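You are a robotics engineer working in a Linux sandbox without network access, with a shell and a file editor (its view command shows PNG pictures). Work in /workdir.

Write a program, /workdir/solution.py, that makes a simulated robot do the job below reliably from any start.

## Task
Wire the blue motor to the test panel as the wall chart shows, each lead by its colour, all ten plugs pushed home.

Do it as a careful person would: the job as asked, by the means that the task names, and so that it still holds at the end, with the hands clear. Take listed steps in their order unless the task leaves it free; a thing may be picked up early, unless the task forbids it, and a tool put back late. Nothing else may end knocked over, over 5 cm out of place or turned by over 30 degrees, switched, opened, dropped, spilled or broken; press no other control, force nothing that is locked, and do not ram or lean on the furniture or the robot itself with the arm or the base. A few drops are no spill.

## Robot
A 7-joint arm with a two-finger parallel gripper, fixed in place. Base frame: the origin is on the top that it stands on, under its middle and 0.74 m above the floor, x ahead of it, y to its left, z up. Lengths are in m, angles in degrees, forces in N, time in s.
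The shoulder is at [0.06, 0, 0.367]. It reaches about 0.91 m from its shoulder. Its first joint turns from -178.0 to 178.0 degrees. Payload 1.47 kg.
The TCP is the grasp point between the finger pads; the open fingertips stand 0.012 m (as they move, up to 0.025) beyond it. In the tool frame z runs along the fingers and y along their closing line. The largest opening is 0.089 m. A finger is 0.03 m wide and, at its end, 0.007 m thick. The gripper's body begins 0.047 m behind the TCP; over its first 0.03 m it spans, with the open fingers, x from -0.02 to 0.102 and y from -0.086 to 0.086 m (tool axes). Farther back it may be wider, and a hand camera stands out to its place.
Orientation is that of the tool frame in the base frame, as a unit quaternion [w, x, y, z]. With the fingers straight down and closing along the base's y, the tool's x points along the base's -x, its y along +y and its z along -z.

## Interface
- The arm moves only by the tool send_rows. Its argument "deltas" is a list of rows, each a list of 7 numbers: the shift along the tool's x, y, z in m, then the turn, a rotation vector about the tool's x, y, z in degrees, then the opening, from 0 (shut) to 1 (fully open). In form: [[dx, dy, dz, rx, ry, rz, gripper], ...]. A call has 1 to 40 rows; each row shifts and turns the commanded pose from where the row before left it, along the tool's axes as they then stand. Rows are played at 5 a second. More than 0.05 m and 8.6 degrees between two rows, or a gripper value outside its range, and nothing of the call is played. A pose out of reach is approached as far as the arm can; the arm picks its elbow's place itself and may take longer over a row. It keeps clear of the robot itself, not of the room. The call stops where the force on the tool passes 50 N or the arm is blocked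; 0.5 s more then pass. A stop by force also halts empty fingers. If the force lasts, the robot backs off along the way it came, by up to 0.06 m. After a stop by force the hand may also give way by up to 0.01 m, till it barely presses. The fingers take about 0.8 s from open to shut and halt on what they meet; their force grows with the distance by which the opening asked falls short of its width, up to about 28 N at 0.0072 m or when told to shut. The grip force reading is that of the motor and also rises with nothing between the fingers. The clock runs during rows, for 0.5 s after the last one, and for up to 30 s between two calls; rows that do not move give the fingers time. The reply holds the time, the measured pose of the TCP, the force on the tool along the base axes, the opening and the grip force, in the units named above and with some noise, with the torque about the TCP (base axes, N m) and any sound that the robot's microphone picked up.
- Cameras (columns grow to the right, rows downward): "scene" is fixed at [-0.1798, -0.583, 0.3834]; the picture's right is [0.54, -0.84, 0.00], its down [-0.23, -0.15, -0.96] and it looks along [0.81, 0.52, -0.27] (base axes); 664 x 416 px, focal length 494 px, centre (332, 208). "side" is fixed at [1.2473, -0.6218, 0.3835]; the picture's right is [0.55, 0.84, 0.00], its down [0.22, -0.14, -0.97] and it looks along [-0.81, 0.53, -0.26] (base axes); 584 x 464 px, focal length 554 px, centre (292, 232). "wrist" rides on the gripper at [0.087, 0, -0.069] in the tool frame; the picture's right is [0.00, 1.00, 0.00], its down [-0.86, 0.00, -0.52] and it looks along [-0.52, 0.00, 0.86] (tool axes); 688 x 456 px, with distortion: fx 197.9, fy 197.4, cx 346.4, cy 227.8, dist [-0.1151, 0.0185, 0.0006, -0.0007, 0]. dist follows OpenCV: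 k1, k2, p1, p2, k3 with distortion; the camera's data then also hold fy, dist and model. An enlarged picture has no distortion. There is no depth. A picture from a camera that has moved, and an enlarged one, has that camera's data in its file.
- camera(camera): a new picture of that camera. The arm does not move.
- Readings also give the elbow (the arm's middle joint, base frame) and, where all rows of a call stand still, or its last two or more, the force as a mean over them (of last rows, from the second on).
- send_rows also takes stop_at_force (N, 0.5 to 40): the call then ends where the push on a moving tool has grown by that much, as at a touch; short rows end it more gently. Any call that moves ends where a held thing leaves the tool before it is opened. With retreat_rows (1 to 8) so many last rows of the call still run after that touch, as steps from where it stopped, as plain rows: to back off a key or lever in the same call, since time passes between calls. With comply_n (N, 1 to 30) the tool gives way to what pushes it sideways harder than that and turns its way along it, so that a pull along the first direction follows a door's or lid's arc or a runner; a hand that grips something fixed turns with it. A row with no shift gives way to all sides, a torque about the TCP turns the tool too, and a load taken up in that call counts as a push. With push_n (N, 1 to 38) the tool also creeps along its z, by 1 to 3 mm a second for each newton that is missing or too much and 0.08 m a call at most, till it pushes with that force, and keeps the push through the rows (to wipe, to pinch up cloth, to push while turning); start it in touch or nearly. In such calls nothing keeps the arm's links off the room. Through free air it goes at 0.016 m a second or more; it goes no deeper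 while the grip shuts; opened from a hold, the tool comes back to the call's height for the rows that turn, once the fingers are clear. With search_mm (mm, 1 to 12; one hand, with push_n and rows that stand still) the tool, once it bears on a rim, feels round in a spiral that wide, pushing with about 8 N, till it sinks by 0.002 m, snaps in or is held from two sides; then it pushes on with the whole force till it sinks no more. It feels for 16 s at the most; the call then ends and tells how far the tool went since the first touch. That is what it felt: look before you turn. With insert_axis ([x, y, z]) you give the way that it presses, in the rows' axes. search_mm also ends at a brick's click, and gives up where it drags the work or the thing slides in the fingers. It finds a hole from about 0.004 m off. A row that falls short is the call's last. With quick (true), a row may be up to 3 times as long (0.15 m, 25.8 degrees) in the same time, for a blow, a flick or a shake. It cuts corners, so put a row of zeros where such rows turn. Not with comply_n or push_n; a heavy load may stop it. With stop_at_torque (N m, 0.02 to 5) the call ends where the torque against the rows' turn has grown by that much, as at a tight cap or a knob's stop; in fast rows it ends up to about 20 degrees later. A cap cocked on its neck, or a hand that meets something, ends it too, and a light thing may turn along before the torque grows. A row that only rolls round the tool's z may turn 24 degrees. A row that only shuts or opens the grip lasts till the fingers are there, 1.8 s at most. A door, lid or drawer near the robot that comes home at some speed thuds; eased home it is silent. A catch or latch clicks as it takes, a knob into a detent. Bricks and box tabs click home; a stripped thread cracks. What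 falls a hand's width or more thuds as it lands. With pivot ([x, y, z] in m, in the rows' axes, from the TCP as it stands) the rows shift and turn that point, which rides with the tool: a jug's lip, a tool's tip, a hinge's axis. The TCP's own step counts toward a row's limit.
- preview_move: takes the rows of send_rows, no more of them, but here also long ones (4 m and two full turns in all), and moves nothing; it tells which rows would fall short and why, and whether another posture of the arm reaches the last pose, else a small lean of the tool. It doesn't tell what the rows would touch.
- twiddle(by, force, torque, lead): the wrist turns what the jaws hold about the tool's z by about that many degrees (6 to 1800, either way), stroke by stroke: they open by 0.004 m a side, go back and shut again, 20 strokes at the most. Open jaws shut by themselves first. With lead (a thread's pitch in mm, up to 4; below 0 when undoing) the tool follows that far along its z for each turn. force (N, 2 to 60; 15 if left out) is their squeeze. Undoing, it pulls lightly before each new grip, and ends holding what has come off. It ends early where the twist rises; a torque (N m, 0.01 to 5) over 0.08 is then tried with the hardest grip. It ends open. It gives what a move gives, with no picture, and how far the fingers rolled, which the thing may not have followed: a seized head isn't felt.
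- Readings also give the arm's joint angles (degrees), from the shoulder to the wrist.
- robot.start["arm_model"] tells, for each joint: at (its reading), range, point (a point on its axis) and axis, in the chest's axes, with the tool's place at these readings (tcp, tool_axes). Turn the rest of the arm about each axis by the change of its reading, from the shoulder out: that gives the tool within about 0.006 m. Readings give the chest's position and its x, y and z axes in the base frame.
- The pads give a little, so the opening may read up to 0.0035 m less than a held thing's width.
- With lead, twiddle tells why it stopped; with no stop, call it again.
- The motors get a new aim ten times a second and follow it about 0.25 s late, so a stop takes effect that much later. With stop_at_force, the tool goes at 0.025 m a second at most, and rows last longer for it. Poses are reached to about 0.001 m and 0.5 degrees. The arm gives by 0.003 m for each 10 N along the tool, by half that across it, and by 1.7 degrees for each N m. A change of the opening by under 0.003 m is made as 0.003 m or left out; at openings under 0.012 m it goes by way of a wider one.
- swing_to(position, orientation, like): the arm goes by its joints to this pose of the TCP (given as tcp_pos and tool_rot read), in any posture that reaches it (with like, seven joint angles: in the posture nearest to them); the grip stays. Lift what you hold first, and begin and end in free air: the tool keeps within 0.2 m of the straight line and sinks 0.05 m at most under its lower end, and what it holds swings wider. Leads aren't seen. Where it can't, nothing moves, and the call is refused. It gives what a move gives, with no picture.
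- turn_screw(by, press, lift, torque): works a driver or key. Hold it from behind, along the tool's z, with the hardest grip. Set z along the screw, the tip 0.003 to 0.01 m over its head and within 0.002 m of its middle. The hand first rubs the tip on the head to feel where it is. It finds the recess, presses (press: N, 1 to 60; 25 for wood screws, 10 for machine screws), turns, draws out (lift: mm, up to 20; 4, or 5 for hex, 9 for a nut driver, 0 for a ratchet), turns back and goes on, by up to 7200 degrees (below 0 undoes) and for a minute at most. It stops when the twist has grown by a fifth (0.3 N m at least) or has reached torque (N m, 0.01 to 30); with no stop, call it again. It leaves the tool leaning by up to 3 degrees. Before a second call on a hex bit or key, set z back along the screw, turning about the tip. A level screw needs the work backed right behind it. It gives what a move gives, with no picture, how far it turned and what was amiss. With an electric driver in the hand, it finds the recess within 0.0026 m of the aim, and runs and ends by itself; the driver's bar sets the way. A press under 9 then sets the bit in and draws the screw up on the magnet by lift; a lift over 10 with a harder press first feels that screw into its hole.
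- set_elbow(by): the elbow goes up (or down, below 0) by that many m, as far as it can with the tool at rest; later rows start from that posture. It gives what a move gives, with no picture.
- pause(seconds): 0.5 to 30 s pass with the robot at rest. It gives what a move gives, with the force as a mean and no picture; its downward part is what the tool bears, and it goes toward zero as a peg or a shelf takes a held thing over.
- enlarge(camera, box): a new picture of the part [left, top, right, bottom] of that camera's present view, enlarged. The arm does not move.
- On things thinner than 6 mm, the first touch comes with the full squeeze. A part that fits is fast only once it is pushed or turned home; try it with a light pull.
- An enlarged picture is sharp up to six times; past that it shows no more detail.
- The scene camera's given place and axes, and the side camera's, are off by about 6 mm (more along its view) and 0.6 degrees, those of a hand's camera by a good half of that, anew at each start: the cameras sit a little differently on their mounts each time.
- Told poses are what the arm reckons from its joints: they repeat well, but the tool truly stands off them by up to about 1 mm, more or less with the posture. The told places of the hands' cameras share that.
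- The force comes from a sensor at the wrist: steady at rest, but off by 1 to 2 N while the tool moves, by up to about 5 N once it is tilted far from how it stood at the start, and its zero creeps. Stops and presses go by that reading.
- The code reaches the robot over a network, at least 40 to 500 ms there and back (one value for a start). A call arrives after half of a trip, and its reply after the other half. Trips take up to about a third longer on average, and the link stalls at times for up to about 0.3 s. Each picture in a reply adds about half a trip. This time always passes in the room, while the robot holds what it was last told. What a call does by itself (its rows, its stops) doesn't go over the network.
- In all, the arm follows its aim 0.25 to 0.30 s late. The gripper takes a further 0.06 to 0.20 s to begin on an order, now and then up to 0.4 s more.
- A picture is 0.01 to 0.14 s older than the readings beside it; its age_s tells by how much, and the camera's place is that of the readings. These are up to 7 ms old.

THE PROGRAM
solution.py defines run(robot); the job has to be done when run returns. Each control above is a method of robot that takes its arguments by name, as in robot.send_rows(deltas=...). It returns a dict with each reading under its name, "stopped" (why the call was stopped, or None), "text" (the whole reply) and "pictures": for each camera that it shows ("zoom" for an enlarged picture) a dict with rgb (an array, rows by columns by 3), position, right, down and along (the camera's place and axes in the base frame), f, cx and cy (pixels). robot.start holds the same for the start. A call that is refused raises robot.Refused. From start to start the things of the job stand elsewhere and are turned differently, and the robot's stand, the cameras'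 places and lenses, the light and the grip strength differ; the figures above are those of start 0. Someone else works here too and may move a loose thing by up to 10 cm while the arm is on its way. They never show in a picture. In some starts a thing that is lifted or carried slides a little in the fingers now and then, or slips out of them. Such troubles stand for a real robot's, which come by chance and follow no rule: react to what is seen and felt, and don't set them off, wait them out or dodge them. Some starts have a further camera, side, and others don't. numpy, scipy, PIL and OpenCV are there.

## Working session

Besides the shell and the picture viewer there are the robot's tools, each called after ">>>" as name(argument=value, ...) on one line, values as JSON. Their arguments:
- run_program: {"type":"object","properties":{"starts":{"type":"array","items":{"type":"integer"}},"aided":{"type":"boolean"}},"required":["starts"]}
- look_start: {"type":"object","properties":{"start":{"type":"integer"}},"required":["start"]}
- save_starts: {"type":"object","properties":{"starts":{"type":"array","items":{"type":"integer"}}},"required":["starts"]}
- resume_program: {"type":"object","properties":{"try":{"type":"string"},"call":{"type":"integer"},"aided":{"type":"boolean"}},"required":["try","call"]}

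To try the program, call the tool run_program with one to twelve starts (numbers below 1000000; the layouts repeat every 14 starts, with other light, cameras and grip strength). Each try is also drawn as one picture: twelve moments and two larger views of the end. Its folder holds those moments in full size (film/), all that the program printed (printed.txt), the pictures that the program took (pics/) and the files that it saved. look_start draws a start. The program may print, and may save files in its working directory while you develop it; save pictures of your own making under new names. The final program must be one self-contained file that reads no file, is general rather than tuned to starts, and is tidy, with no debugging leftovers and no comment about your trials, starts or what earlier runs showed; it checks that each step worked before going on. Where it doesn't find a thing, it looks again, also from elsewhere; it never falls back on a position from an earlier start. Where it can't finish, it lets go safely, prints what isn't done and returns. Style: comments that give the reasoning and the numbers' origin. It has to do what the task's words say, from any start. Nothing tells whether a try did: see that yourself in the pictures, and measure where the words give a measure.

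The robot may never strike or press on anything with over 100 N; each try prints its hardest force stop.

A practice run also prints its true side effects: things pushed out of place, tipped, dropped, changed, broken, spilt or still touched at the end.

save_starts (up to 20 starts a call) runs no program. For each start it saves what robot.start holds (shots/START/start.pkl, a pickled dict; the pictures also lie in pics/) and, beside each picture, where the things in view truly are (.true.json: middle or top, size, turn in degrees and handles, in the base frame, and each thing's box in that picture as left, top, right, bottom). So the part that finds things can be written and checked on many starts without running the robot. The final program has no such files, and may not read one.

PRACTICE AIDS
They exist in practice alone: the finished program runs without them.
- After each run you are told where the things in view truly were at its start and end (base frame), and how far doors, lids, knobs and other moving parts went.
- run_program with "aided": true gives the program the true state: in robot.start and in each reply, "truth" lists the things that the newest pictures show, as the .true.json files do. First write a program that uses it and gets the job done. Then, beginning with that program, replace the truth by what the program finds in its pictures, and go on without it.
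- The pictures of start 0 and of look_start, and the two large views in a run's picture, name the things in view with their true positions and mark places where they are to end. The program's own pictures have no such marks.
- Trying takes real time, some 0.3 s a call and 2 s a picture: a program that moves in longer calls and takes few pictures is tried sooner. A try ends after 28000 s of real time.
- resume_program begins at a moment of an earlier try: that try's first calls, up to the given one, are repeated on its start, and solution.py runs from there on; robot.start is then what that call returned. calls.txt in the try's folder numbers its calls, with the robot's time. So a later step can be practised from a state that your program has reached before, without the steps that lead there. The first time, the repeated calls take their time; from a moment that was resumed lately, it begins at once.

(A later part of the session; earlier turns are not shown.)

```bash
cd /workdir; cat src/00_head* src/30_arm* src/90_run*
```

```text
"""Wire the blue motor to the test panel as the wall chart shows.

Plan: find the bench in the first pictures; find both rows of sockets with the hand camera, which
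also calibrates that camera; read the chart; then, plug by plug, map the leads from above, take a
plug, carry it to its socket and push it in until it snaps. A plug that lies badly is first pulled
to a better place by its cable. Lengths are in m, angles in radians, forces in N.
"""
import contextlib
import functools
import itertools
from dataclasses import dataclass, field, replace

import cv2
import numpy as np
from scipy import ndimage
from scipy.optimize import least_squares, linear_sum_assignment, minimize
from scipy.sparse.csgraph import connected_components, dijkstra
from scipy.spatial import ConvexHull, cKDTree
from scipy.spatial.transform import Rotation
from scipy.special import expit

UP = np.array([0.0, 0.0, 1.0])
DEG = np.pi / 180
COLOURS = ("red", "green", "blue", "yellow", "black")

# Sizes of the parts, measured in enlarged pictures. A plug is a pin, an eight-sided body and a
# tapered boot; its place is its middle, 0.030 m behind the pin's tip.
PLUG_RADIUS = 0.0065
PLUG_TIP, PLUG_FRONT, PLUG_REAR, PLUG_END = 0.030, 0.012, -0.018, -0.030
PIN_LENGTH = PLUG_TIP - PLUG_FRONT
CABLE_RADIUS = 0.0022
SOCKET_HEIGHT = 0.062
SOCKET_PITCH = 0.0344
RING_RADIUS = 0.0085         # the dark ring printed round each socket
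DEVICE_TOP = 0.14

# The robot's own base plate, which overhangs the bench (ranges of x, y and z), and its round foot.
BASE_PLATE = ((-0.15, 0.140), (-0.130, 0.217), (0.070, 0.102))
FOOT_RADIUS = 0.128
ARM_BASE = ((-0.01, 0.13), (-0.07, 0.07), (0.10, 0.44))
SHOULDER = np.array([0.06, 0.0, 0.367])


class Trouble(Exception):
    """A step did not work; the message says which."""


def wrap(angle):
    return (angle + np.pi) % (2 * np.pi) - np.pi


def heading(yaw):
    return np.stack([np.cos(yaw), np.sin(yaw), np.zeros_like(yaw)], axis=-1)


def yaw_of(vector):
    return np.arctan2(vector[..., 1], vector[..., 0])


def at_height(point, z):
    return np.array([point[0], point[1], z], float)


def unit(vectors):
    return vectors / np.maximum(np.linalg.norm(vectors, axis=-1, keepdims=True), 1e-9)


def turn(rotation_vector):
    return cv2.Rodrigues(np.asarray(rotation_vector, float))[0]


def tool_axes(yaw, lean, bank=0.0):
    """The tool pointing down with its -x (the side away from the hand camera) towards yaw, and its
    fingertips swung that way by lean. A held plug's pin then points towards yaw, and bank tips the
    hand to the right about that pin."""
    ahead = heading(yaw)
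    z = ahead * np.sin(lean) - UP * np.cos(lean)
    x = -ahead * np.cos(lean) - UP * np.sin(lean)
    return turn(ahead * bank) @ np.column_stack([x, np.cross(z, x), z])


# -------------------------------------------------------------------------------------- the arm

FULL_GAP = 0.0889


def tip_reach(gap):
    """How far the fingertips stand beyond the TCP: the linkage swings them out as it shuts."""
    return float(np.interp(gap, [0.0, 0.013, 0.027, 0.05, FULL_GAP], [0.0255, 0.0254, 0.025, 0.0225, 0.012]))


def hand_boxes(gap):
    """The hand as boxes in tool axes, measured in side views: fingers, linkages, body, the block
    on its back, and the camera with its stalk."""
    half, tip = gap / 2, tip_reach(gap)
    boxes = [((-0.022, 0.034), (-0.050, 0.050), (-0.077, -0.047)),
             ((-0.045, 0.034), (-0.050, 0.050), (-0.200, -0.077)),
             ((-0.063, -0.030), (-0.022, 0.022), (-0.127, -0.085)),
             ((0.066, 0.106), (-0.016, 0.016), (-0.105, -0.062)),
             ((0.034, 0.080), (-0.008, 0.008), (-0.135, -0.090))]
    for side in (-1, 1):
        boxes += [((-0.015, 0.015), (side * half, side * (half + 0.0075)), (tip - 0.017, tip)),
                  ((-0.015, 0.015), (side * half, side * (half + 0.010)), (tip - 0.050, tip - 0.015)),
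                  ((-0.015, 0.015), (side * half, side * (half + 0.028)), (tip - 0.066, tip - 0.046)),
                  ((-0.015, 0.015), (side * half, side * (half + 0.054)), (-0.085, tip - 0.055))]
    return boxes


@dataclass
class Pose:
    """A pose of the tool as in tool_axes. The yaw is not wrapped: it tells which way round the
    wrist has to turn to get there."""
    position: np.ndarray
    yaw: float
    lean: float
    bank: float = 0.0

    @property
    def axes(self):
        return tool_axes(self.yaw, self.lean, self.bank)

    @property
    def roll(self):
        """About the last joint's angle, which is 0 with the camera facing away from the robot."""
        return yaw_of(self.position - SHOULDER) - self.yaw + np.pi

    def shifted(self, shift):
        return replace(self, position=self.position + shift)

    def at_height(self, z):
        return replace(self, position=at_height(self.position, z))

    def turned(self, swing, pivot):
        """Turned about pivot by a small rotation vector, less its part about a held plug's pin."""
        return Pose(self.position + np.cross(swing, self.position - pivot), self.yaw + swing @ UP,
                    self.lean + swing @ heading(self.yaw - np.pi / 2), self.bank)

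    def rolled_near(self, roll=0.0):
        """The same pose, reached with the last joint as near as can be to roll."""
        return replace(self, yaw=self.yaw + self.roll - roll - wrap(self.roll - roll))

    def towards(self, other, part):
        return Pose(*(mine + part * (its - mine) for mine, its in zip(vars(self).values(), vars(other).values())))

    def steps_to(self, other, length, angle):
        """The poses on the straight way to another, at most length and angle apart."""
        swing = np.linalg.norm([other.yaw - self.yaw, other.lean - self.lean, other.bank - self.bank])
        count = int(np.ceil(max(np.linalg.norm(other.position - self.position) / length, swing / angle, 1) - 1e-6))
        return [self.towards(other, (i + 1) / count) for i in range(count)]


def path_through(poses, length, angle):
    return [pose for before, after in zip(poses, poses[1:]) for pose in before.steps_to(after, length, angle)]


class Kinematics:
    """The arm's joints as robot.start tells them. Left to itself the arm swings its elbow far out,
    into the wall, when a joint runs out of travel; so poses are only used if a posture with the
    elbow near its upright plane has room in every joint."""
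    LOWEST = np.radians([-165, -100, -60, 35, -140, -60, -169])
    HIGHEST = np.radians([165, 100, 60, 178, 140, 150, 169])

    def __init__(self, start, position, axes):
        model, chest = start["arm_model"], np.array(start["chest axes"], float)
        self.home = np.radians(model["at"])
        self.points = np.array(model["point"]) @ chest + start["chest position"]
        self.directions = np.array(model["axis"]) @ chest
        self.directions /= np.linalg.norm(self.directions, axis=1, keepdims=True)
        self.tool = position, axes

    def forward(self, joints):
        """The tool's place and axes, and a point and the direction of each joint's axis."""
        rotation, shift, points, directions = np.eye(3), np.zeros(3), [], []
        for point, direction, angle in zip(self.points, self.directions, joints - self.home):
            points.append(rotation @ point + shift)
            directions.append(rotation @ direction)
            step = turn(direction * angle)
            shift = shift + rotation @ (point - step @ point)
            rotation = rotation @ step
        return rotation @ self.tool[0] + shift, rotation @ self.tool[1], np.array(points), np.array(directions)

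    def posture(self, pose):
        """Joint angles for a pose, or None. The third joint is only used to spare the last."""
        for swivel in (0.0, 20 * DEG, 35 * DEG):
            joints = self._solve(pose, swivel * -np.sign(pose.roll))
            if joints is not None and np.all((joints > self.LOWEST) & (joints < self.HIGHEST)):
                return joints
            if joints is None or abs(joints[6]) < self.HIGHEST[6]:
                return None
        return None

    def _solve(self, pose, swivel):
        free, axes = [0, 1, 3, 4, 5, 6], pose.axes
        joints = np.array([yaw_of(pose.position - SHOULDER) - swivel / 2, 0.4, swivel, 2.0, 0.0, 0.7, pose.roll])
        for _ in range(40):
            position, now, points, directions = self.forward(joints)
            # Turns are weighed as if they moved a point 0.3 m away.
            error = np.r_[pose.position - position, 0.3 * cv2.Rodrigues(axes @ now.T)[0].ravel()]
            if np.linalg.norm(error) < 3e-4:
                return joints
            slope = np.r_[np.cross(directions, position - points).T, 0.3 * directions.T][:, free]
            step = slope.T @ np.linalg.solve(slope @ slope.T + 1e-4 * np.eye(6), error)
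            joints[free] += step * min(1.0, 0.4 / np.abs(step).max())
        return None


class Arm:
    """Moves by absolute poses, and looks. Rows count from the commanded pose, so that is kept."""

    def __init__(self, robot):
        self.robot = robot
        self.reply = robot.start
        self.snaps = 0
        self.kinematics = Kinematics(robot.start, self.position, self.axes)
        self.pose = Pose(self.position, yaw_of(-self.axes[:, 0]), 0.0).rolled_near(self.joints[6])
        self.commanded = self.position, self.axes
        self.asked_gap = FULL_GAP
        self.mount = np.zeros(6)
        self.lens = dict(robot.start["pictures"]["wrist"])
        camera = Picture(self.lens)
        self.camera_place = (camera.position - self.position) @ self.axes
        self.camera_axes = self.axes.T @ camera.axes

    @property
    def position(self):
        return np.array(self.reply["tcp_pos"], float)

    @property
    def axes(self):
        w, x, y, z = self.reply["tool_rot"]
        return Rotation.from_quat([x, y, z, w]).as_matrix()

    @property
    def joints(self):
        return np.radians(self.reply["joint angles"])

    @property
    def force(self):
        return np.array(self.reply["force"], float)

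    @property
    def load(self):
        """The force on the tool, and the torque about the TCP."""
        return np.array([self.reply["force"], self.reply["torque"]], float)

    @property
    def gap(self):
        return float(self.reply["finger_gap"])

    def _send(self, rows, **options):
        """Plays rows, and counts the snaps that the microphone picks up."""
        self.reply = self.robot.send_rows(deltas=rows, **options)
        self.snaps += any("heard" in line and "snap" in line for line in self.reply["text"].splitlines())

    def move(self, *poses, step=0.04, guard=None):
        """Goes straight through the poses, step per row at most. With guard, a push of that many N
        stops it. Returns whether it got there."""
        path = path_through([self.pose, *poses], step, 7.5 * DEG)
        for first in range(0, len(path), 40):
            piece, rows = path[first:first + 40], []
            position, axes = self.commanded
            for pose in piece:
                turned = np.degrees(cv2.Rodrigues(axes.T @ pose.axes)[0].ravel())
                rows.append([*map(float, (pose.position - position) @ axes), *map(float, turned),
                             self.asked_gap / FULL_GAP])
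                position, axes = pose.position, pose.axes
            self._send(rows, **({} if guard is None else {"stop_at_force": guard}))
            if self.reply["stopped"] or "out of reach" in self.reply["text"]:
                self._start_afresh([self.pose, *piece])
                return False
            self.pose, self.commanded = piece[-1], (position, axes)
        return True

    def _start_afresh(self, path):
        """After a stop the commanded pose is the measured one, or beside it on the path."""
        nearest = min(path_through(path, 0.0005, 0.3 * DEG), key=lambda pose: np.linalg.norm(pose.position - self.position)
                      + 0.1 * np.linalg.norm(pose.axes - self.axes))
        if "on the row's line" in str(self.reply["stopped"]):
            self.pose, self.commanded = nearest, (nearest.position, nearest.axes)
        else:
            self.pose, self.commanded = replace(nearest, position=self.position), (self.position, self.axes)

    def relax(self, preload):
        """Takes the strain out of the arm, but for a shift of preload."""
        swing = cv2.Rodrigues(self.axes @ self.pose.axes.T)[0].ravel()
        self.move(replace(self.pose, position=self.position + preload).turned(swing, self.position))

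    def settle(self, pose, tolerance, step=0.01, guard=None):
        """Goes to a pose and takes out what friction in the joints leaves over, up to 1 mm."""
        aim = pose
        for _ in range(4):
            if not self.move(aim, step=step, guard=guard):
                return False
            error = pose.position - self.position
            if np.linalg.norm(error) < tolerance:
                break
            aim = aim.shifted(0.7 * error)
        return True

    def swing(self, pose):
        """Goes by the joints, high over the bench, which also brings the elbow back to its place."""
        joints = self.kinematics.posture(pose)
        if joints is None:
            raise Trouble("a pose is out of reach")
        x, y, z, w = Rotation.from_matrix(pose.axes).as_quat()
        try:
            self.reply = self.robot.swing_to(position=pose.position.tolist(), orientation=[w, x, y, z],
                                             like=np.degrees(joints).tolist())
        except self.robot.Refused:
            # Its planner finds no way; at this height the straight one is free.
            if not self.move(pose):
                raise Trouble("the arm was stopped on its way") from None
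            return
        if self.reply["stopped"]:
            self._start_afresh([self.pose, pose])
            raise Trouble("the arm was stopped on its way")
        self.pose, self.commanded = pose, (pose.position, pose.axes)

    def travel(self, pose):
        """Swings to a pose. A wrist that turns much while the arm is bent over throws the hand
        wide, so then the tool first goes there upright and only turns once it is there."""
        if abs(pose.roll - self.pose.roll) > 100 * DEG and np.linalg.norm(pose.position - self.position) > 0.15:
            upright = Pose(pose.position, pose.yaw + pose.roll - np.clip(self.pose.roll, -2.6, 2.6), 0.0)
            if self.kinematics.posture(upright) is not None:
                self.swing(upright)
        self.swing(pose)

    def grip(self, gap):
        self.asked_gap = gap
        self._send([[0, 0, 0, 0, 0, 0, gap / FULL_GAP]])

    def pose_for_camera(self, place, yaw, lean):
        return Pose(place - tool_axes(yaw, lean) @ self.camera_place, yaw, lean).rolled_near()

    def look(self, points):
        """An enlarged picture from the hand camera that takes in the points."""
        axes = self.axes @ self.camera_axes
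        whole = Picture({**self.lens, "position": self.position + self.axes @ self.camera_place,
                         "right": axes[:, 0], "down": axes[:, 1], "along": axes[:, 2]}, self.mount)
        size = np.array([whole.width, whole.height])
        pixels = np.clip(whole.project(points), 0, size)
        # Past six times an enlargement shows nothing more.
        half = np.maximum(np.ptp(pixels, axis=0), size / 6) / 2
        middle = np.clip((pixels.min(axis=0) + pixels.max(axis=0)) / 2, half, size - half)
        box = [int(value) for value in (*(middle - half), *(middle + half))]
        picture = Picture(self.robot.enlarge(camera="wrist", box=box)["pictures"]["zoom"], self.mount)
        for ranges in hand_boxes(self.gap)[:1] + hand_boxes(self.gap)[5:]:
            picture.hidden |= picture.outline(self.position + box_corners(ranges) @ self.axes.T)
        return picture


def run(robot):
    job = Job(robot)
    try:
        job.locate_bench()
        job.read_wiring(job.locate_devices())
        job.wire()
    except (Trouble, robot.Refused) as trouble:
        print(f"Stopped: {trouble}.")
        with contextlib.suppress(Trouble, robot.Refused):
            job.let_go(max(job.arm.asked_gap, RELEASE_GAP))
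    missing = [str(end) for end in job.ends if not end.home]
    if not job.ends:
        print("Not done: no lead is plugged in.")
    elif missing:
        print(f"Not done: {', '.join(missing)}.")
    else:
        print("All ten plugs are home.")
```

```bash
cd /workdir; cat src/80_job*
```

```text
# -------------------------------------------------------------------------------------- the job

# Where a hole is felt for: to the right, upwards, and with the pin pitched up about the plug's middle.
# The pin finds it from 0.002 m off. A tip that is too low or too high mostly belongs to a plug that
# lay aslant on a cable, and 5 degrees move it by 0.003 m; else the plug has slid in the fingers.
HOLE_SEARCH = np.array([(0, 0, 0), (0, 0, 5), (0, 0, -5), (2.5, 0, 0), (-2.5, 0, 0), (0, 0, 10), (0, 3, 0), (0, -3, 0),
                        (2.5, 0, 5), (-2.5, 0, 5), (2.5, 0, -5), (-2.5, 0, -5), (0, 6, 0)]) * [0.001, 0.001, DEG]


class Job:
    def __init__(self, robot):
        self.robot = robot
        self.arm = Arm(robot)
        self.bench = None
        self.devices = []
        self.room = None
        self.leads = []
        self.misses = []     # how far to the right of the aim each hole has turned out to be

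    @property
    def ends(self):
        return [end for lead in self.leads for end in lead.ends]

    @property
    def plugged(self):
        return [end for end in self.ends if end.inserted]

    # ---- finding things

    def view_from(self, place, yaw, lean):
        """Brings the hand camera to place, or as near to it as the arm reaches."""
        towards_robot = np.sign((SHOULDER - place) @ self.bench.along) * self.bench.along
        for shift in np.arange(0, 0.3, 0.03):
            for swerve in (0, 15 * DEG, -15 * DEG):
                for side in (towards_robot, heading(yaw_of(place - SHOULDER))):
                    pose = self.arm.pose_for_camera(place + shift * side, yaw + swerve, lean)
                    if self.arm.kinematics.posture(pose) is not None:
                        return self.arm.travel(pose)
        raise Trouble("a viewpoint is out of reach")

    def locate_bench(self):
        """From the fixed cameras; failing that from the hand's, with the arm elsewhere."""
        pictures = self.robot.start["pictures"]
        names = sorted(pictures)
        for bearing in (0, -30 * DEG, 30 * DEG, None):
            for name in names:
                self.bench = find_bench(Picture(pictures[name]))
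                if self.bench is not None:
                    return
            if bearing is not None:
                place = at_height(SHOULDER + 0.33 * heading(bearing), 0.42)
                self.arm.swing(Pose(place, bearing + np.pi, 0.0).rolled_near())
                pictures = {name: self.robot.camera(camera=name)["pictures"][name] for name in names}
        raise Trouble("the bench with the leads was not found")

    def overlook(self, along=0.0, inward=-0.04, lean=10 * DEG, height=0.40):
        """From 0.4 m over the leads the camera sees all of them, and the sockets."""
        self.view_from(self.bench.point(along, inward, height), self.bench.yaw, lean)

    def locate_devices(self):
        """Finds both rows of sockets, then looks at each from three sides. Returns their labels."""
        for along, inward in ((0, -0.04), (0.10, -0.08), (-0.10, -0.08), (0, 0.03), (0, -0.14)):
            self.overlook(along, inward)
            for middle, half in ((0, 0.30), (-0.2, 0.2), (0.2, 0.2)):
                picture = self.arm.look([self.bench.point(middle + a, b, SOCKET_HEIGHT)
                                         for a in (-half, half) for b in (0.06, 0.32)])
                for device in find_devices(picture):
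                    if all(np.linalg.norm(device.centre - known.centre) > 0.1 for known in self.devices):
                        device.blueness = blueness(picture, device)
                        self.devices.append(device)
                if len(self.devices) >= 2:
                    break
            if len(self.devices) >= 2:
                break
        else:
            raise Trouble("the sockets of the panel and the motor were not both found")
        self.devices.sort(key=lambda device: device.blueness)
        self.devices = [self.devices[0], self.devices[-1]]
        self.devices[0].name, self.devices[1].name = "panel", "motor"
        sightings, portraits, labels = [], [], []
        for device in self.devices:
            fronts = []
            for swerve, lean, height in ((-30, 20, 0.27), (0, 30, 0.21), (30, 20, 0.27), (-10, 25, 0.24), (10, 35, 0.24)):
                self.view_from(at_height(device.centre - 0.2 * device.inward, height),
                               device.yaw + swerve * DEG, lean * DEG)
                picture = self.arm.look(device.label_plate)
                for seen in find_devices(picture):
                    pixels = ring_pixels(picture, seen)
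                    if pixels is not None and np.linalg.norm(seen.centre - device.centre) < 0.12:
                        sightings.append((picture, device, pixels))
                        fronts.append((abs(swerve), socket_labels(picture, seen), picture))
                        device.centre, device.yaw = seen.centre, seen.yaw
                legible = [front for front in fronts if front[1] is not None]
                if len(fronts) >= 3 and legible:
                    break
            if len(fronts) < 2 or not legible:
                raise Trouble(f"the {device.name}'s sockets could not be made out")
            _, glyphs, picture = min(legible, key=lambda front: front[0])
            labels.append(glyphs)
            portraits.append(picture)
        self.arm.mount, misfit = calibrate(self.devices, sightings)
        if misfit > 0.001:
            raise Trouble("the views of the sockets do not agree")
        for device, picture in zip(self.devices, portraits):
            device.lettering = lettering(Picture(picture.data, self.arm.mount), device)[0]
        self.room = Room(self.arm.kinematics, self.devices)
        # From now on the bench's middle is 0.14 m before the faces, half way along them.
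        faces = np.mean([device.centre for device in self.devices], axis=0)
        self.bench.centre = at_height(faces - 0.14 * self.bench.inward, 0.0)
        return labels

    def relocate(self, device):
        """Finds a device again: it stands loose on the bench, and may have been moved."""
        for back, height, swerve in ((0.22, 0.28, 0), (0.28, 0.32, 25), (0.28, 0.32, -25)):
            self.view_from(at_height(device.centre - back * device.inward, height), device.yaw + swerve * DEG, 20 * DEG)
            found = find_again(self.arm.look(device.from_local(box_corners(((-0.2, 0.2), (-0.1, 0.1), (0.06, 0.11))))), device)
            if found is not None:
                log("relocated", device.name, np.round(device.to_local(found.centre), 4), round((found.yaw - device.yaw) / DEG, 1))
                device.centre, device.yaw = found.centre, found.yaw
                return
        raise Trouble(f"the {device.name} is not where it was")

    def read_wiring(self, labels):
        """The steeper views look over a device that hides the chart's foot."""
        for along, inward, lean, height in ((0, -0.04, 38, 0.40), (0, 0.09, 25, 0.50), (0.1, 0.02, 38, 0.40),
                                            (-0.1, 0.09, 20, 0.52), (0.1, 0.12, 15, 0.52), (0, -0.10, 38, 0.40)):
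            self.overlook(along, inward, lean * DEG, height)
            picture = self.arm.look([self.bench.point(a, b, z) for a in (-0.3, 0.3) for b, z in ((0.38, 0.0), (0.45, 0.38))])
            wiring = read_chart(picture, self.bench, self.devices, labels)
            if wiring is not None:
                self.leads = [Lead(colour, [End(colour, *socket) for socket in sockets]) for colour, sockets in wiring.items()]
                return
        raise Trouble("the chart could not be read")

    def survey(self, along=0.0):
        """Maps all the leads from above, in two enlarged pictures that also show the devices' letters."""
        self.overlook(along, -0.03, -4 * DEG)
        pictures = [self.arm.look([self.bench.point(a * side, b, 0) for a in (-0.03, 0.46) for b in (-0.22, 0.25)])
                    for side in (-1, 1)]
        for device in self.devices:
            likenesses = [likeness for picture in pictures if (likeness := lettering_likeness(picture, device)) is not None]
            log("   letters", device.name, np.round(likenesses, 2))
            if max(likenesses, default=1) < 0.5:
                self.relocate(device)
        return LeadMap(pictures, self.room.outlines, self.bench.point(0, 0, PLUG_RADIUS), self.bench.yaw - np.pi / 2,
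                       ((-0.52, 0.52), (-0.26, 0.28)), 0.001)

    def close_look(self, grip, point):
        """Maps the bench round point from over a grip."""
        if not self.arm.move(grip.shifted(LOOK_RISE * UP)):
            raise Trouble("the hand was stopped over the bench")
        ranges = ((-0.065, 0.05), (-0.045, 0.045))
        corners = [point + a * heading(grip.yaw) + b * heading(grip.yaw + np.pi / 2) for a, b in itertools.product(*ranges)]
        return LeadMap([self.arm.look(corners)], self.room.outlines, point, grip.yaw, ranges, 0.0005)

    def inspect(self, device, height):
        """Looks straight down along a device's face. Returns how far the plugs that are in its
        sockets stand proud, by their End."""
        self.view_from(at_height(device.centre - 0.012 * device.inward, height), device.yaw, 0.0)
        ranges = ((-0.085, 0.01), (-0.095, 0.095))
        picture = self.arm.look([device.centre + a * device.inward + b * device.along for a, b in itertools.product(*ranges)])
        view = LeadMap([picture], self.room.outlines, device.centre, device.yaw, ranges, 0.0005)
        gaps = {end: view.proudness(end.colour, end.socket, device.yaw) for end in self.ends if end.device is device}
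        log("inspect", device.name, {end.colour: gap and round(gap * 1000, 1) for end, gap in gaps.items()})
        return {end: gap for end, gap in gaps.items() if gap is not None}

    # ---- gripping

    def rise(self):
        """Goes up slowly: a cable that hangs on a finger would drag its device along. Where one
        pulls, the hand sinks and gives way to it."""
        arm = self.arm
        for _ in range(8):
            slack = arm.force
            if arm.pose.position[2] > TRAVEL_HEIGHT - 0.005 or arm.move(arm.pose.at_height(TRAVEL_HEIGHT), guard=5):
                return
            log("caught", arm.position, arm.force - slack)
            arm.move(arm.pose.shifted(0.02 * unit(at_height(arm.force - slack, 0.0)) - 0.02 * UP), guard=5)
        raise Trouble("the hand is caught in a cable")

    def let_go(self, gap=RELEASE_GAP):
        """Opens, draws the fingers straight off what they held, and goes up."""
        arm = self.arm
        arm.grip(gap)
        if arm.pose.bank:
            arm.move(arm.pose.shifted(-0.06 * arm.axes[:, 2]), guard=8)
        self.rise()

    def touch_down(self, grip, gap, leeway=0.002):
        """Comes down until the fingertips touch the bench, or something up to leeway over it, and
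        backs off a little. Returns how much more than planned it backed off."""
        arm = self.arm
        if abs(arm.asked_gap - gap) > 0.001:
            arm.grip(gap)
        level = touch_height(grip.lean, gap)
        if not arm.move(grip.shifted(0.025 * UP)):
            raise Trouble("the hand was stopped over the bench")
        # The arm reckons its height to 0.001 m, so the first move ends short of the bench but not of a cable.
        if arm.move(grip.at_height(level + 0.002), guard=4):
            arm.move(grip.at_height(level - 0.002))
        touched = arm.position[2]
        if touched > level + leeway:
            raise Trouble("the fingers came down on something")
        arm.move(grip.at_height(touched + TIP_CLEARANCE + 0.0003))
        return arm.position[2] - touched - TIP_CLEARANCE

    def shut_on(self, thinnest, thickest):
        self.arm.grip(0.0)
        if not thinnest < self.arm.gap < thickest:
            raise Trouble(f"the fingers shut at {self.arm.gap:.4f} m")

    def rake(self, drag):
        """Draws a cable away from a face with the backs of the shut fingers."""
        arm = self.arm
        arm.grip(0.0)
        arm.travel(drag.start.at_height(TRAVEL_HEIGHT))
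        self.touch_down(drag.start, 0.0)
        arm.move(drag.goal.at_height(arm.pose.position[2]), guard=5)
        arm.move(arm.pose.shifted(0.004 * heading(arm.pose.yaw) + 0.002 * UP))
        self.rise()

    def drag(self, drag):
        """Pinches a lead, moves it and lays it down again."""
        arm, colour = self.arm, drag.lead.colour
        arm.grip(drag.gap)
        arm.travel(drag.start.at_height(TRAVEL_HEIGHT))
        point = at_height(drag.start.position, PLUG_RADIUS)
        view = self.close_look(drag.start, point)
        # The camera looks along the lead, so its place to the side is true whatever its height.
        offsets = (view.points[view.masks[colour]] - point) @ view.directions.T
        aside = offsets[(np.abs(offsets[:, 0]) < FINGER_HALF_WIDTH) & (np.abs(offsets[:, 1]) < 0.016), 1]
        if len(aside) * view.step ** 2 < 0.015 * 2 * CABLE_RADIUS:
            raise Trouble(f"the {colour} lead is not where it was")
        shift = np.median(aside) * view.directions[1]
        pinch = drag.start.shifted(shift)
        gap = width_for_fingers(view, colour, point + shift, pinch.yaw, drag.thickness) or min(drag.gap, 1.55 * drag.thickness)
        if self.room.clearance(pinch, gap) < 0.002:
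            raise Trouble(f"there is no room to pinch the {colour} lead")
        self.touch_down(pinch, gap, 0.006 if drag.thickness > 0.01 else 0.002)
        # The pads give, so one cable reads 0.003 m and two read over 0.006 m.
        self.shut_on(0.0008, 1.5 * drag.thickness - 0.0043)
        lifted = arm.pose.shifted(drag.lift * UP)
        if not arm.move(lifted, drag.goal.at_height(lifted.position[2]), guard=5):
            log("snagged", arm.position, arm.force)
            gone = np.linalg.norm((arm.pose.position - lifted.position)[:2])
            arm.move(lifted.towards(arm.pose, 1 - 0.045 / max(gone, 0.045)).at_height(arm.pose.position[2]), guard=8)
        arm.move(arm.pose.at_height(lifted.position[2] - drag.lift + 0.001), guard=4)
        self.let_go(drag.thickness + 0.009)

    def pick(self, pick):
        """Looks at the plug from close by, and takes it. Returns the plan as it then stands, and how
        much lower than planned the plug is in the fingers."""
        arm, end = self.arm, pick.end
        arm.grip(pick.gap)
        arm.travel(pick.grip.at_height(TRAVEL_HEIGHT))
        for _ in range(3):
            view = self.close_look(pick.grip, pick.plug.centre)
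            plugs = [plug for plug in view.plugs[end.colour] if abs(wrap(plug.yaw - pick.plug.yaw)) < 1.0]
            if not plugs:
                raise Trouble(f"the {end.colour} plug is not where it was")
            before, pick = pick, plan_pick(self.room, view, end, plugs[0], self.plugged, abs(pick.grip.roll - end.roll) > np.pi)
            if pick is None or abs(pick.grip.yaw - before.grip.yaw) > 1.0:
                raise Trouble(f"the {end.colour} plug can't be taken as it lies")
            if np.linalg.norm(pick.plug.centre - before.plug.centre) < 0.012:
                break
        lower = self.touch_down(pick.grip, pick.gap)
        # Across its flats or its corners, the body reads 0.0127 to 0.0141 m.
        self.shut_on(0.0110, 0.0148)
        log("picked roll", round(pick.grip.roll / DEG), "lean", round(pick.grip.lean / DEG), "bank", round(pick.route[-1].bank / DEG), "skew", round(wrap(pick.grip.yaw - pick.plug.yaw) / DEG), "gap", arm.gap, "lower", round(lower, 4))
        return pick, lower

    def aim_at(self, end, ready):
        """Corrects ready, which has the pin 0.012 m before the socket, by a close look at that."""
        device = end.device
        around = [end.socket + a * device.inward + b * device.along for a in (-0.075, 0.02) for b in (-0.02, 0.02)]
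        ring = find_ring(self.arm.look(around), end.socket, device)
        log("ring", None if ring is None else np.round(device.to_local(ring) - device.to_local(end.socket), 4))
        if ring is None:
            return ready
        # Seen from above, a ring that looks too high may as well be too far: half is taken.
        return ready.shifted(((ring - end.socket) @ device.along) * device.along + 0.5 * (ring - end.socket)[2] * UP)

    def insert(self, end, aim):
        """Feels for the hole round aim, and pushes the plug in. Returns whether it is in."""
        arm, device = self.arm, end.device
        # What is left of the camera's error is the same at each socket.
        aim = aim.shifted(np.sum(self.misses) / (len(self.misses) + 0.3) * device.along + 0.008 * device.inward)
        for aside, up, pitch in HOLE_SEARCH:
            start = aim.turned(pitch * device.along, end.socket - 0.039 * device.inward)
            start = start.shifted(aside * device.along + up * UP)
            arm.settle(start, 0.0005, guard=6)
            slack = arm.load
            arm.move(arm.pose.shifted(0.014 * device.inward), step=0.002, guard=9)
            depth = float((arm.position - start.position) @ device.inward) - 0.004
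            log("in", round(depth, 4), np.round((arm.force - slack[0]) @ np.array([device.along, device.inward, UP]).T, 1), aside, up, round(pitch / DEG))
            # The catch begins 0.012 m in. A pin that sticks well short of it is askew.
            if depth > 0.004 and self.push(end, slack, PIN_LENGTH + 0.003 - depth, at_least=0.0088 - depth):
                return True
            arm.move(arm.pose.shifted((start.position - arm.pose.position) @ device.inward * device.inward))
        return False

    def plug_in(self, pick):
        """Takes a plug to its socket and pushes it in; if that fails, it goes back the way it came."""
        arm, end = self.arm, pick.end
        pick, lower = self.pick(pick)
        passed, snaps = [], arm.snaps
        for pose in pick.route:
            if not arm.move(pose.shifted(lower * UP), guard=7) or arm.gap < 0.011:
                break
            passed.append(arm.pose)
        else:
            aim = self.aim_at(end, arm.pose)
            end.inserted = self.insert(end, aim)
            end.home = arm.snaps > snaps
            if end.home:
                self.misses.append((arm.position - aim.position) @ end.device.along)
                log("miss", np.round((arm.position - aim.position) @ np.array([end.device.along, end.device.inward, UP]).T, 4))
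        if not end.inserted:
            if arm.gap > 0.0008:
                arm.move(*reversed(passed), pick.grip.shifted(0.002 * UP), guard=10)
            raise Trouble(f"{end} did not get into its socket")
        self.let_go()

    def push(self, end, slack, at_most, at_least=-np.inf):
        """Pushes a plug in, harder by 2 to 6 N a step, until it snaps, the hand has gone at_most or
        the force is more than the 35 N that plugs take. Gives up, and returns False, if 16 N do not
        take the hand at_least so far. slack is the load on the free hand."""
        arm, inward = self.arm, end.device.inward
        start, snaps, steps_since_snap = arm.position, arm.snaps, 0
        trace = []
        for _ in range(40):
            # The arm gives unevenly, and would bear on the pin sideways with up to half of the push,
            # which jams it. So each step yields to the side force and to the torque about the socket,
            # by about as much as the arm itself gives: 0.00025 m per N and 1.2 degrees per N m.
            force, torque = arm.load - slack
            swing = 1.2 * DEG * (torque + np.cross(arm.position - end.socket, force))
            step = 0.0025 * inward + 0.00025 * (force - (force @ inward) * inward)
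            free = arm.move(arm.pose.turned(swing, end.socket).shifted(step), step=0.002)
            pushing, gone = (slack[0] - arm.force) @ inward, (arm.position - start) @ inward
            steps_since_snap += arm.snaps > snaps
            _f, _t = arm.load - slack
            _m = np.array([end.device.along, inward, UP]).T
            log("      step", f"{gone * 1000:.1f}", np.round(-_f @ _m, 1), np.round((_t + np.cross(arm.position - end.socket, _f)) @ _m, 2), round((arm.pose.yaw - end.device.yaw) / DEG % 360, 1), round(arm.pose.lean / DEG, 1), steps_since_snap)
            trace.append(f"{gone * 1000:.1f}:{pushing:.0f}" + "*" * (steps_since_snap == 1))
            if pushing > 16 and gone < at_least and not steps_since_snap:
                log("push JAM", " ".join(trace))
                return False
            # A plug snaps 0.001 m short of the face, so two more steps follow that.
            if not free or pushing > (30 if steps_since_snap else 38) or gone > at_most or steps_since_snap > 2:
                break
        log("push", steps_since_snap, " ".join(trace))
        # It lets go with a few N still on, which does not draw the plug back.
        arm.relax(0.002 * inward)
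        return True

    def press_home(self, end, proud):
        """Takes a plug that stands proud by its boot. The fingers then push on the body's shoulder,
        which carries more than friction on its sides does."""
        arm, snaps = self.arm, self.arm.snaps
        pads = np.array([0.0, 0.0, tip_reach(0.01) - 0.008])
        depth = PLUG_REAR - PLUG_FRONT - FINGER_HALF_WIDTH - 0.001
        bank = self.room.bank(end, pads, (depth - proud, depth), 0.0, [other for other in self.plugged if other is not end])
        if bank is None:
            raise Trouble(f"there is no room to press {end} home")
        grip = end.facing(pads, depth - proud, 0.0, bank)
        above = grip.shifted(-0.06 * grip.axes[:, 2])
        arm.grip(RELEASE_GAP)
        arm.travel(above.at_height(TRAVEL_HEIGHT))
        if not (arm.move(above) and arm.settle(grip, 0.0007, guard=5)):
            raise Trouble(f"something is in the way over {end}")
        arm.grip(0.0)
        log("boot", arm.gap)
        # The boot reads 0.008 to 0.009 m.
        if arm.gap > 0.006:
            self.push(end, arm.load, proud + 0.006)
        end.home = arm.snaps > snaps
        self.let_go()

    def make_room(self, device):
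        """Where something like the corner of the robot's plate stands before a socket, turns the
        device away from it by nudging the other end of its face. A nudge turns it by 7 degrees and
        moves it 0.01 m, so it gets two at most."""
        arm, ends = self.arm, sorted((end for end in self.ends if end.device is device), key=lambda end: end.index)
        while device.nudges < 2:
            blocked = [end.index for end in ends if not end.inserted and not self.room.is_open(end, ends)]
            if not blocked:
                return
            far, side = (ends[-1], 1) if np.mean(blocked) < 2 else (ends[0], -1)
            start = far.facing(np.array([-FINGER_HALF_WIDTH, 0, tip_reach(0)]), -0.007, REACHING_LEAN, 0.0)
            start = start.shifted(side * 0.02 * device.along - 0.024 * UP)
            if not self.room.allows_descent(start, 0.0):
                return
            log("nudge", device.name, blocked)
            device.nudges += 1
            arm.grip(0.0)
            arm.travel(start.at_height(TRAVEL_HEIGHT))
            if arm.move(start.shifted(0.06 * UP)) and arm.move(start, guard=5):
                # A push that rises takes weight off that corner, and needs 28 N where a level one needs 50.
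                arm.move(start.shifted(0.042 * (device.inward + 0.85 * UP)), step=0.003, guard=38)
                log("nudged", arm.position, arm.force)
                arm.move(start.at_height(arm.position[2]), step=0.005)
            self.rise()
            self.relocate(device)

    # ---- the whole

    def secure(self, device):
        """Checks a device's plugs by sight, and presses home those that stand proud."""
        mine = [end for end in self.ends if end.device is device]
        for presses_left in (2, 1, 0):
            gaps = self.inspect(device, 0.30)
            if any(end.inserted and end not in gaps for end in mine):
                self.relocate(device)
                gaps = self.inspect(device, 0.33)
            # Plugs that are home measure alike to 0.001 m, and up to 0.0035 m off the face; one that
            # has been drawn back out of its catch measures 0.004 m more.
            most = min(0.005, np.median([gaps[end] for end in gaps if end.home] or [1]) + 0.0028)
            for end in mine:
                end.inserted, end.home = end in gaps, end.home and gaps.get(end, 1) < most
            proud = [end for end in gaps if not end.home]
            if not proud or not presses_left:
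                return
            for end in proud:
                self.press_home(end, gaps[end])

    def carry_out(self, step):
        if isinstance(step, Drag):
            log(step.lead.colour, "Drag", "RAKE" if not step.gap else "plug" if step.thickness > 0.01 else "cable", np.round(step.start.position[:2], 3), np.round((step.goal.position - step.start.position)[:2], 3), round((step.goal.yaw - step.start.yaw) / DEG), "HIGH" if step.lift > 0.05 else "")
            step.lead.tried.append(step.start.position)
            step.lead.drags += 1
            (self.drag if step.gap else self.rake)(step)
            return
        log(step.end, "Pick")
        lead = next(lead for lead in self.leads if step.end in lead.ends)
        lead.tried.append(step.plug.centre)
        self.plug_in(step)
        lead.drags = 0
        if not step.end.home:
            self.secure(step.end.device)

    def wire(self):
        """Works until all plugs are seen to be home, nothing more can be got at, or it has taken
        four times the steps that a tidy bench needs."""
        sides, in_order = [0.0, 0.12, -0.12], False
        for _ in range(60):
            try:
                if len(self.plugged) == len(self.ends):
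                    for device in self.devices:
                        self.secure(device)
                    if len(self.plugged) == len(self.ends):
                        return
                for device in self.devices:
                    self.make_room(device)
                planner = Planner(self.room, self.survey(sides[0]), self.leads)
                if not in_order:
                    self.leads.sort(key=planner.remoteness)
                    in_order = True
                    log("order", [lead.colour for lead in self.leads])
                step = planner.next_step()
                if step is not None:
                    sides = [0.0, 0.12, -0.12]
                    self.carry_out(step)
                elif not (sides := sides[1:]):
                    return
            except Trouble as trouble:
                log("TROUBLE", trouble)
                self.let_go(max(self.arm.asked_gap, RELEASE_GAP))
```

```bash
cd /workdir; sed -n 1,290p src/70_plans*
```

```text
# ------------------------------------------------------------------------- where the hand may go

# The pads' middle takes a plug this far behind its middle: they then lie on 0.021 m of its body,
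# and stay 0.009 m off the face when it is home.
PAD_BACK = 0.012
FINGER_HALF_WIDTH, FINGER_THICKNESS = 0.015, 0.007
TIP_CLEARANCE = 0.0012       # the fingertips shut this far over the bench
RELEASE_GAP = 0.021          # frees a plug, and leaves the fingers 0.004 m short of its neighbours
CARRY_HEIGHT = 0.095         # of a plug's axis: clear of the plugs that are in their sockets
LOOK_RISE = 0.08             # from this far over a grip the fingers do not hide the place
TRAVEL_HEIGHT = 0.24         # of the TCP: a swing may sink 0.05 m and still clears the devices
CABLE_SPAN = 0.385           # how far a cable reaches over the bench from a plug in its socket
REACHING_LEAN = 26 * DEG     # puts the fingertips ahead of the rest of the hand


def touch_height(lean, gap=0.024):
    """The TCP's height when the fingertips' lowest edge is on the bench."""
    return tip_reach(gap) * np.cos(lean) + FINGER_HALF_WIDTH * abs(np.sin(lean))


def gripping(point, yaw, lean):
    """The pose whose pads close on point, which is on something that lies on the bench."""
    height = touch_height(lean) + TIP_CLEARANCE
    return Pose(at_height(point - heading(yaw) * np.tan(lean) * (height - point[2]), height), yaw, lean)


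def pin_in_hand(lean):
    """Where the pin's tip of a plug that was picked as planned is, in tool axes."""
    pose = gripping(np.array([-PAD_BACK, 0, PLUG_RADIUS]), 0.0, lean)
    return (np.array([PLUG_TIP, 0, PLUG_RADIUS]) - pose.position) @ pose.axes


@functools.lru_cache(maxsize=None)
def hand_points(gap):
    """Points all over the hand's boxes, 0.01 m apart at most."""
    return np.concatenate([box_corners([np.linspace(*span, int(abs(span[1] - span[0]) / 0.01) + 2) for span in box])
                           for box in hand_boxes(gap)])


@dataclass(eq=False)
class End:
    """One end of a lead and the socket that it belongs in. It is inserted once its pin is in the
    hole, and home once it has snapped in. While it is loose, plug is where it is seen to lie, and
    line is the lead's middle line from there on."""
    colour: str
    device: Device
    index: int
    inserted: bool = False
    home: bool = False
    plug: Plug = None
    line: np.ndarray = None

    @property
    def socket(self):
        return self.device.socket(self.index)

    @property
    def outlet(self):
        """Where the cable leaves the plug once that is home."""
        return self.socket + (PLUG_END - PLUG_FRONT) * self.device.inward

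    @property
    def roll(self):
        return self.facing(np.zeros(3), 0.0, 0.0, 0.0).roll

    def facing(self, held, depth, lean, bank):
        """The pose that has held, a point in tool axes, so deep in the socket."""
        axes = tool_axes(self.device.yaw, lean, bank)
        return Pose(self.socket + depth * self.device.inward - axes @ held, self.device.yaw, lean, bank).rolled_near()

    def __str__(self):
        return f"the {self.colour} plug at the {self.device.name}"


class Room:
    """The solids round the work. The hand comes from above, so what is under an overhang counts too."""

    def __init__(self, kinematics, devices):
        self.kinematics, self.devices = kinematics, devices

    @property
    def outlines(self):
        """The corners of the solids that hide parts of the bench."""
        foot = [at_height(FOOT_RADIUS * heading(yaw), z) for yaw in np.arange(24) * 15 * DEG for z in (0.0, 0.02)]
        return [device.from_local(box_corners(box)) for device in self.devices for box in device.boxes] + [
            box_corners(BASE_PLATE), box_corners(ARM_BASE), np.array(foot)]

    def distance(self, points, plugged=()):
        """From each point to the nearest solid, below 0 inside it. The plugs of the ends in plugged
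        are solids too."""
        solids = [(points, BASE_PLATE), (points, ARM_BASE)]
        solids += [(device.to_local(points), box) for device in self.devices for box in device.boxes]
        solids += [(end.device.to_local(points - end.socket + end.device.centre),
                    ((-PLUG_RADIUS, PLUG_RADIUS), (-0.06, 0.0), (0.0, SOCKET_HEIGHT + PLUG_RADIUS))) for end in plugged]
        distances = []
        for local, box in solids:
            low, high = np.array(box).T
            outside = np.maximum(at_height(low, -1.0) - local, local - high)
            distances.append(np.linalg.norm(np.maximum(outside, 0), axis=-1) + np.minimum(outside.max(axis=-1), 0))
        return np.min(distances, axis=0)

    def clearance(self, pose, gap, plugged=()):
        return float(self.distance(pose.position + hand_points(round(gap, 3)) @ pose.axes.T, plugged).min())

    def allows(self, pose, gap):
        """Shut fingers reach in ahead of the hand, and their size is better known than its."""
        return self.clearance(pose, gap) >= (0.006 if gap else 0.003) and self.kinematics.posture(pose) is not None

    def allows_descent(self, pose, gap):
        """Whether the hand can come straight down to a pose, and press 0.005 m beyond it."""
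        return self.allows(pose, gap) and all(self.kinematics.posture(pose.at_height(z)) is not None for z in
                                              (pose.position[2] - 0.005, CARRY_HEIGHT + 0.025, TRAVEL_HEIGHT))

    def allows_path(self, poses, gap, load=np.zeros((0, 3))):
        """load: points of what is held, in tool axes."""
        return all(self.distance(pose.position + load @ pose.axes.T).min(initial=1) >= 0.01 and self.allows(pose, gap)
                   for pose in path_through(poses, 0.02, 12 * DEG))

    def bank(self, end, held, depths, lean, plugged):
        """The least bank with which the hand has room to move held through depths in a socket, or
        None. It takes one where the other device stands close beside that socket."""
        for bank in np.array([0, 7, -7, 14, -14]) * DEG:
            poses = [end.facing(held, depth, lean, bank) for depth in np.linspace(*depths, 4)]
            if all(self.clearance(pose, RELEASE_GAP, plugged) > 0.003 and self.kinematics.posture(pose) is not None
                   for pose in poses):
                return bank
        return None

    def is_open(self, end, row):
        """Whether the hand can put a plug into a socket when the rest of its row is in."""
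        depths, others = (-0.016, PIN_LENGTH), [other for other in row if other is not end]
        return self.bank(end, pin_in_hand(6 * DEG), depths, 6 * DEG, others) is not None

    def route(self, grip, end, plugged):
        """The poses that take a plug from its grip to 0.012 m before its socket, or None. It goes
        low and straight if it can, else round or over what is in the way."""
        pin, device = pin_in_hand(grip.lean), end.device
        bank = self.bank(end, pin, (-0.012, PIN_LENGTH), grip.lean, plugged)
        if bank is None:
            return None
        ready = end.facing(pin, -0.012, grip.lean, bank)
        over = ready.shifted((CARRY_HEIGHT - SOCKET_HEIGHT) * UP)
        before = over.shifted(-0.03 * device.inward + np.sign(bank) * 0.02 * device.along)
        lifted = grip.shifted((CARRY_HEIGHT - PLUG_RADIUS) * UP)
        away = unit(0.7 * at_height(before.position - lifted.position, 0) - 0.07 * device.inward)
        high = (DEVICE_TOP + 0.025 - CARRY_HEIGHT) * UP
        for between in ([], [lifted.towards(before, 0.5).shifted(-0.06 * device.inward)], [lifted.shifted(0.07 * away)],
                        [lifted.shifted(high), before.shifted(high)]):
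            poses = [lifted, *between, before]
            if self.allows_path(poses, 2 * PLUG_RADIUS, pin[None]):
                return [*poses, over, ready]
        return None


# ------------------------------------------------------------------------------ what to do next

@dataclass(eq=False)
class Lead:
    """tried lists the places where it was gripped, so that what failed is not simply repeated."""
    colour: str
    ends: list
    tried: list = field(default_factory=list)
    drags: int = 0

    @property
    def loose(self):
        return [end for end in self.ends if not end.inserted]

    def other(self, end):
        return self.ends[end is self.ends[0]]

    def tries_near(self, point, reach):
        return sum(np.linalg.norm((point - place)[:2]) < reach for place in self.tried)

    @property
    def loop(self):
        """The U in which it will lie once both plugs are home: a curve as long as its cable that
        leaves both of them straight."""
        t = np.linspace(0, 1, 25)[:, None]
        a, b = self.ends
        curves = [(1 - t) ** 2 * ((1 + 2 * t) * a.outlet - 3 * t * handle * a.device.inward)
                  + t ** 2 * ((3 - 2 * t) * b.outlet - 3 * (1 - t) * handle * b.device.inward)
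                  for handle in np.arange(0.03, 0.3, 0.005)]
        return min(curves, key=lambda curve: abs(np.linalg.norm(np.diff(curve, axis=0), axis=1).sum() - CABLE_SPAN))


@dataclass
class Pick:
    """How a plug gets to its socket: the grip, the opening to come down with, and the way."""
    end: End
    plug: Plug
    grip: Pose
    gap: float
    route: list


@dataclass
class Drag:
    """How a lead gets to a better place: the fingers come down at start, gap apart, pinch it where
    it is so thick, lift it and take it to goal. With no gap they rake it there from behind."""
    lead: Lead
    start: Pose
    thickness: float
    gap: float
    lift: float = 0.0
    goal: Pose = None


def width_for_fingers(view, colour, point, yaw, thickness):
    """The opening with which the fingers come down between a lead, which runs through point towards
    yaw, and its neighbours, with from two of the map's pixels to 0.0055 m to spare on the inside.
    None if there is none."""
    span = (-FINGER_HALF_WIDTH - 0.002, FINGER_HALF_WIDTH + 0.002)
    free = view.width_free(colour, point, yaw, span, thickness / 2 + 0.005)
    half = min(free - FINGER_THICKNESS - 0.001, thickness / 2 + 0.0055)
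    return 2 * half if half >= thickness / 2 + 2 * view.step else None


def plan_pick(room, view, end, plug, plugged, long_way=False):
    """A Pick, or None if the plug can't be taken as it lies. The wrist takes the short way round to
    the socket unless long_way is set, since the long one puts a twist into the lead. A plug that
    points a little beyond the wrist's travel is gripped askew, and the pads turn it as they shut."""
    point = plug.point(-PAD_BACK)
    if view.read(view.inside, point) < 0.008:
        return None
    for skew in (0.0, 12 * DEG * np.sign(end.roll)):
        thickness = 2 * PLUG_RADIUS + 2 * FINGER_HALF_WIDTH * abs(np.sin(skew))
        gap = width_for_fingers(view, plug.colour, point, plug.yaw + skew, thickness)
        for lean in (6 * DEG, 12 * DEG, 1 * DEG) if gap else ():
            grip = gripping(point, plug.yaw + skew, lean).rolled_near(0.0 if long_way else end.roll)
            route = room.route(grip, end, plugged) if room.allows_descent(grip, gap) else None
            if route is not None:
                return Pick(end, plug, grip, gap, route)
    return None


def trailing(line, shifts):
    """How a cable follows when the start of its line is moved by each of the shifts. It is stiff
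    over about 0.05 m, so it is taken as a chain of such links, each drawn after the one before but
    not pushed by it. Returns the joints, the last of which is the middle of a plug at the line's end."""
    joints = line[np.linspace(0, len(line) - 3, max(round(len(line) / 10), 1) + 1).astype(int)]
    links = np.linalg.norm(np.diff(joints, axis=0), axis=1)
    chain = np.repeat(joints[None], len(shifts), axis=0)
    for _ in range(12):
        chain[:, 0] += shifts / 12
        for i, longest in enumerate(links):
            link = chain[:, i + 1] - chain[:, i]
            chain[:, i + 1] = chain[:, i] + unit(link) * np.minimum(np.linalg.norm(link, axis=1, keepdims=True), longest)
    return chain


@dataclass
class Forecast:
    """Where a loose plug will lie in a number of cases: its middle, its pin's direction, and how far
    that may be off."""
    centres: np.ndarray
    pins: np.ndarray
    doubts: np.ndarray

    @classmethod
    def as_seen(cls, end):
        """An end whose plug is not seen is where its cable is seen to run out."""
        if end.plug is not None:
            return cls(end.plug.centre[None], heading(end.plug.yaw)[None], np.array([0.002]))
        return cls(end.line[2:3], unit(end.line[:1] - end.line[5]), np.array([0.02]))

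    def trailed(self, line, shifts):
        """After the start of line, which ends at this plug, has been moved by each of the shifts."""
        before, after = trailing(line, 0 * shifts[:1]), trailing(line, shifts)
        moves = after[:, -1] - before[:, -1]
        turns = unit(after[:, -1] - after[:, -2]) - unit(before[:, -1] - before[:, -2])
        return Forecast(self.centres + moves, unit(self.pins + turns), self.doubts + 0.15 * np.linalg.norm(moves, axis=1))

    def drawn_in(self, end):
        """After the lead's other end has been plugged in."""
        pull = (end.outlet - self.centres - PLUG_END * self.pins) * [1, 1, 0]
        excess = np.maximum(np.linalg.norm(pull, axis=1, keepdims=True) - CABLE_SPAN, 0)
        return Forecast(self.centres + unit(pull) * excess, unit(self.pins - unit(pull) * excess / 0.04),
                        self.doubts + 0.1 * excess[:, 0])


class Planner:
    """Chooses the next step from a map of the bench. Finished leads lie in loops before the sockets
    and bury what is there. So the leads go in a fixed order, the nearest to the devices first, and
    before any is begun, those that come later are pulled until their plugs lie beside the loops.
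    Costs are the numbers of drags to be expected."""
    SHIFTS = np.array([length * heading(yaw) for length in (0.03, 0.05, 0.08, 0.11, 0.15) for yaw in np.arange(24) * 15 * DEG])

    def __init__(self, room, view, leads):
        self.room, self.view, self.leads = room, view, leads
```

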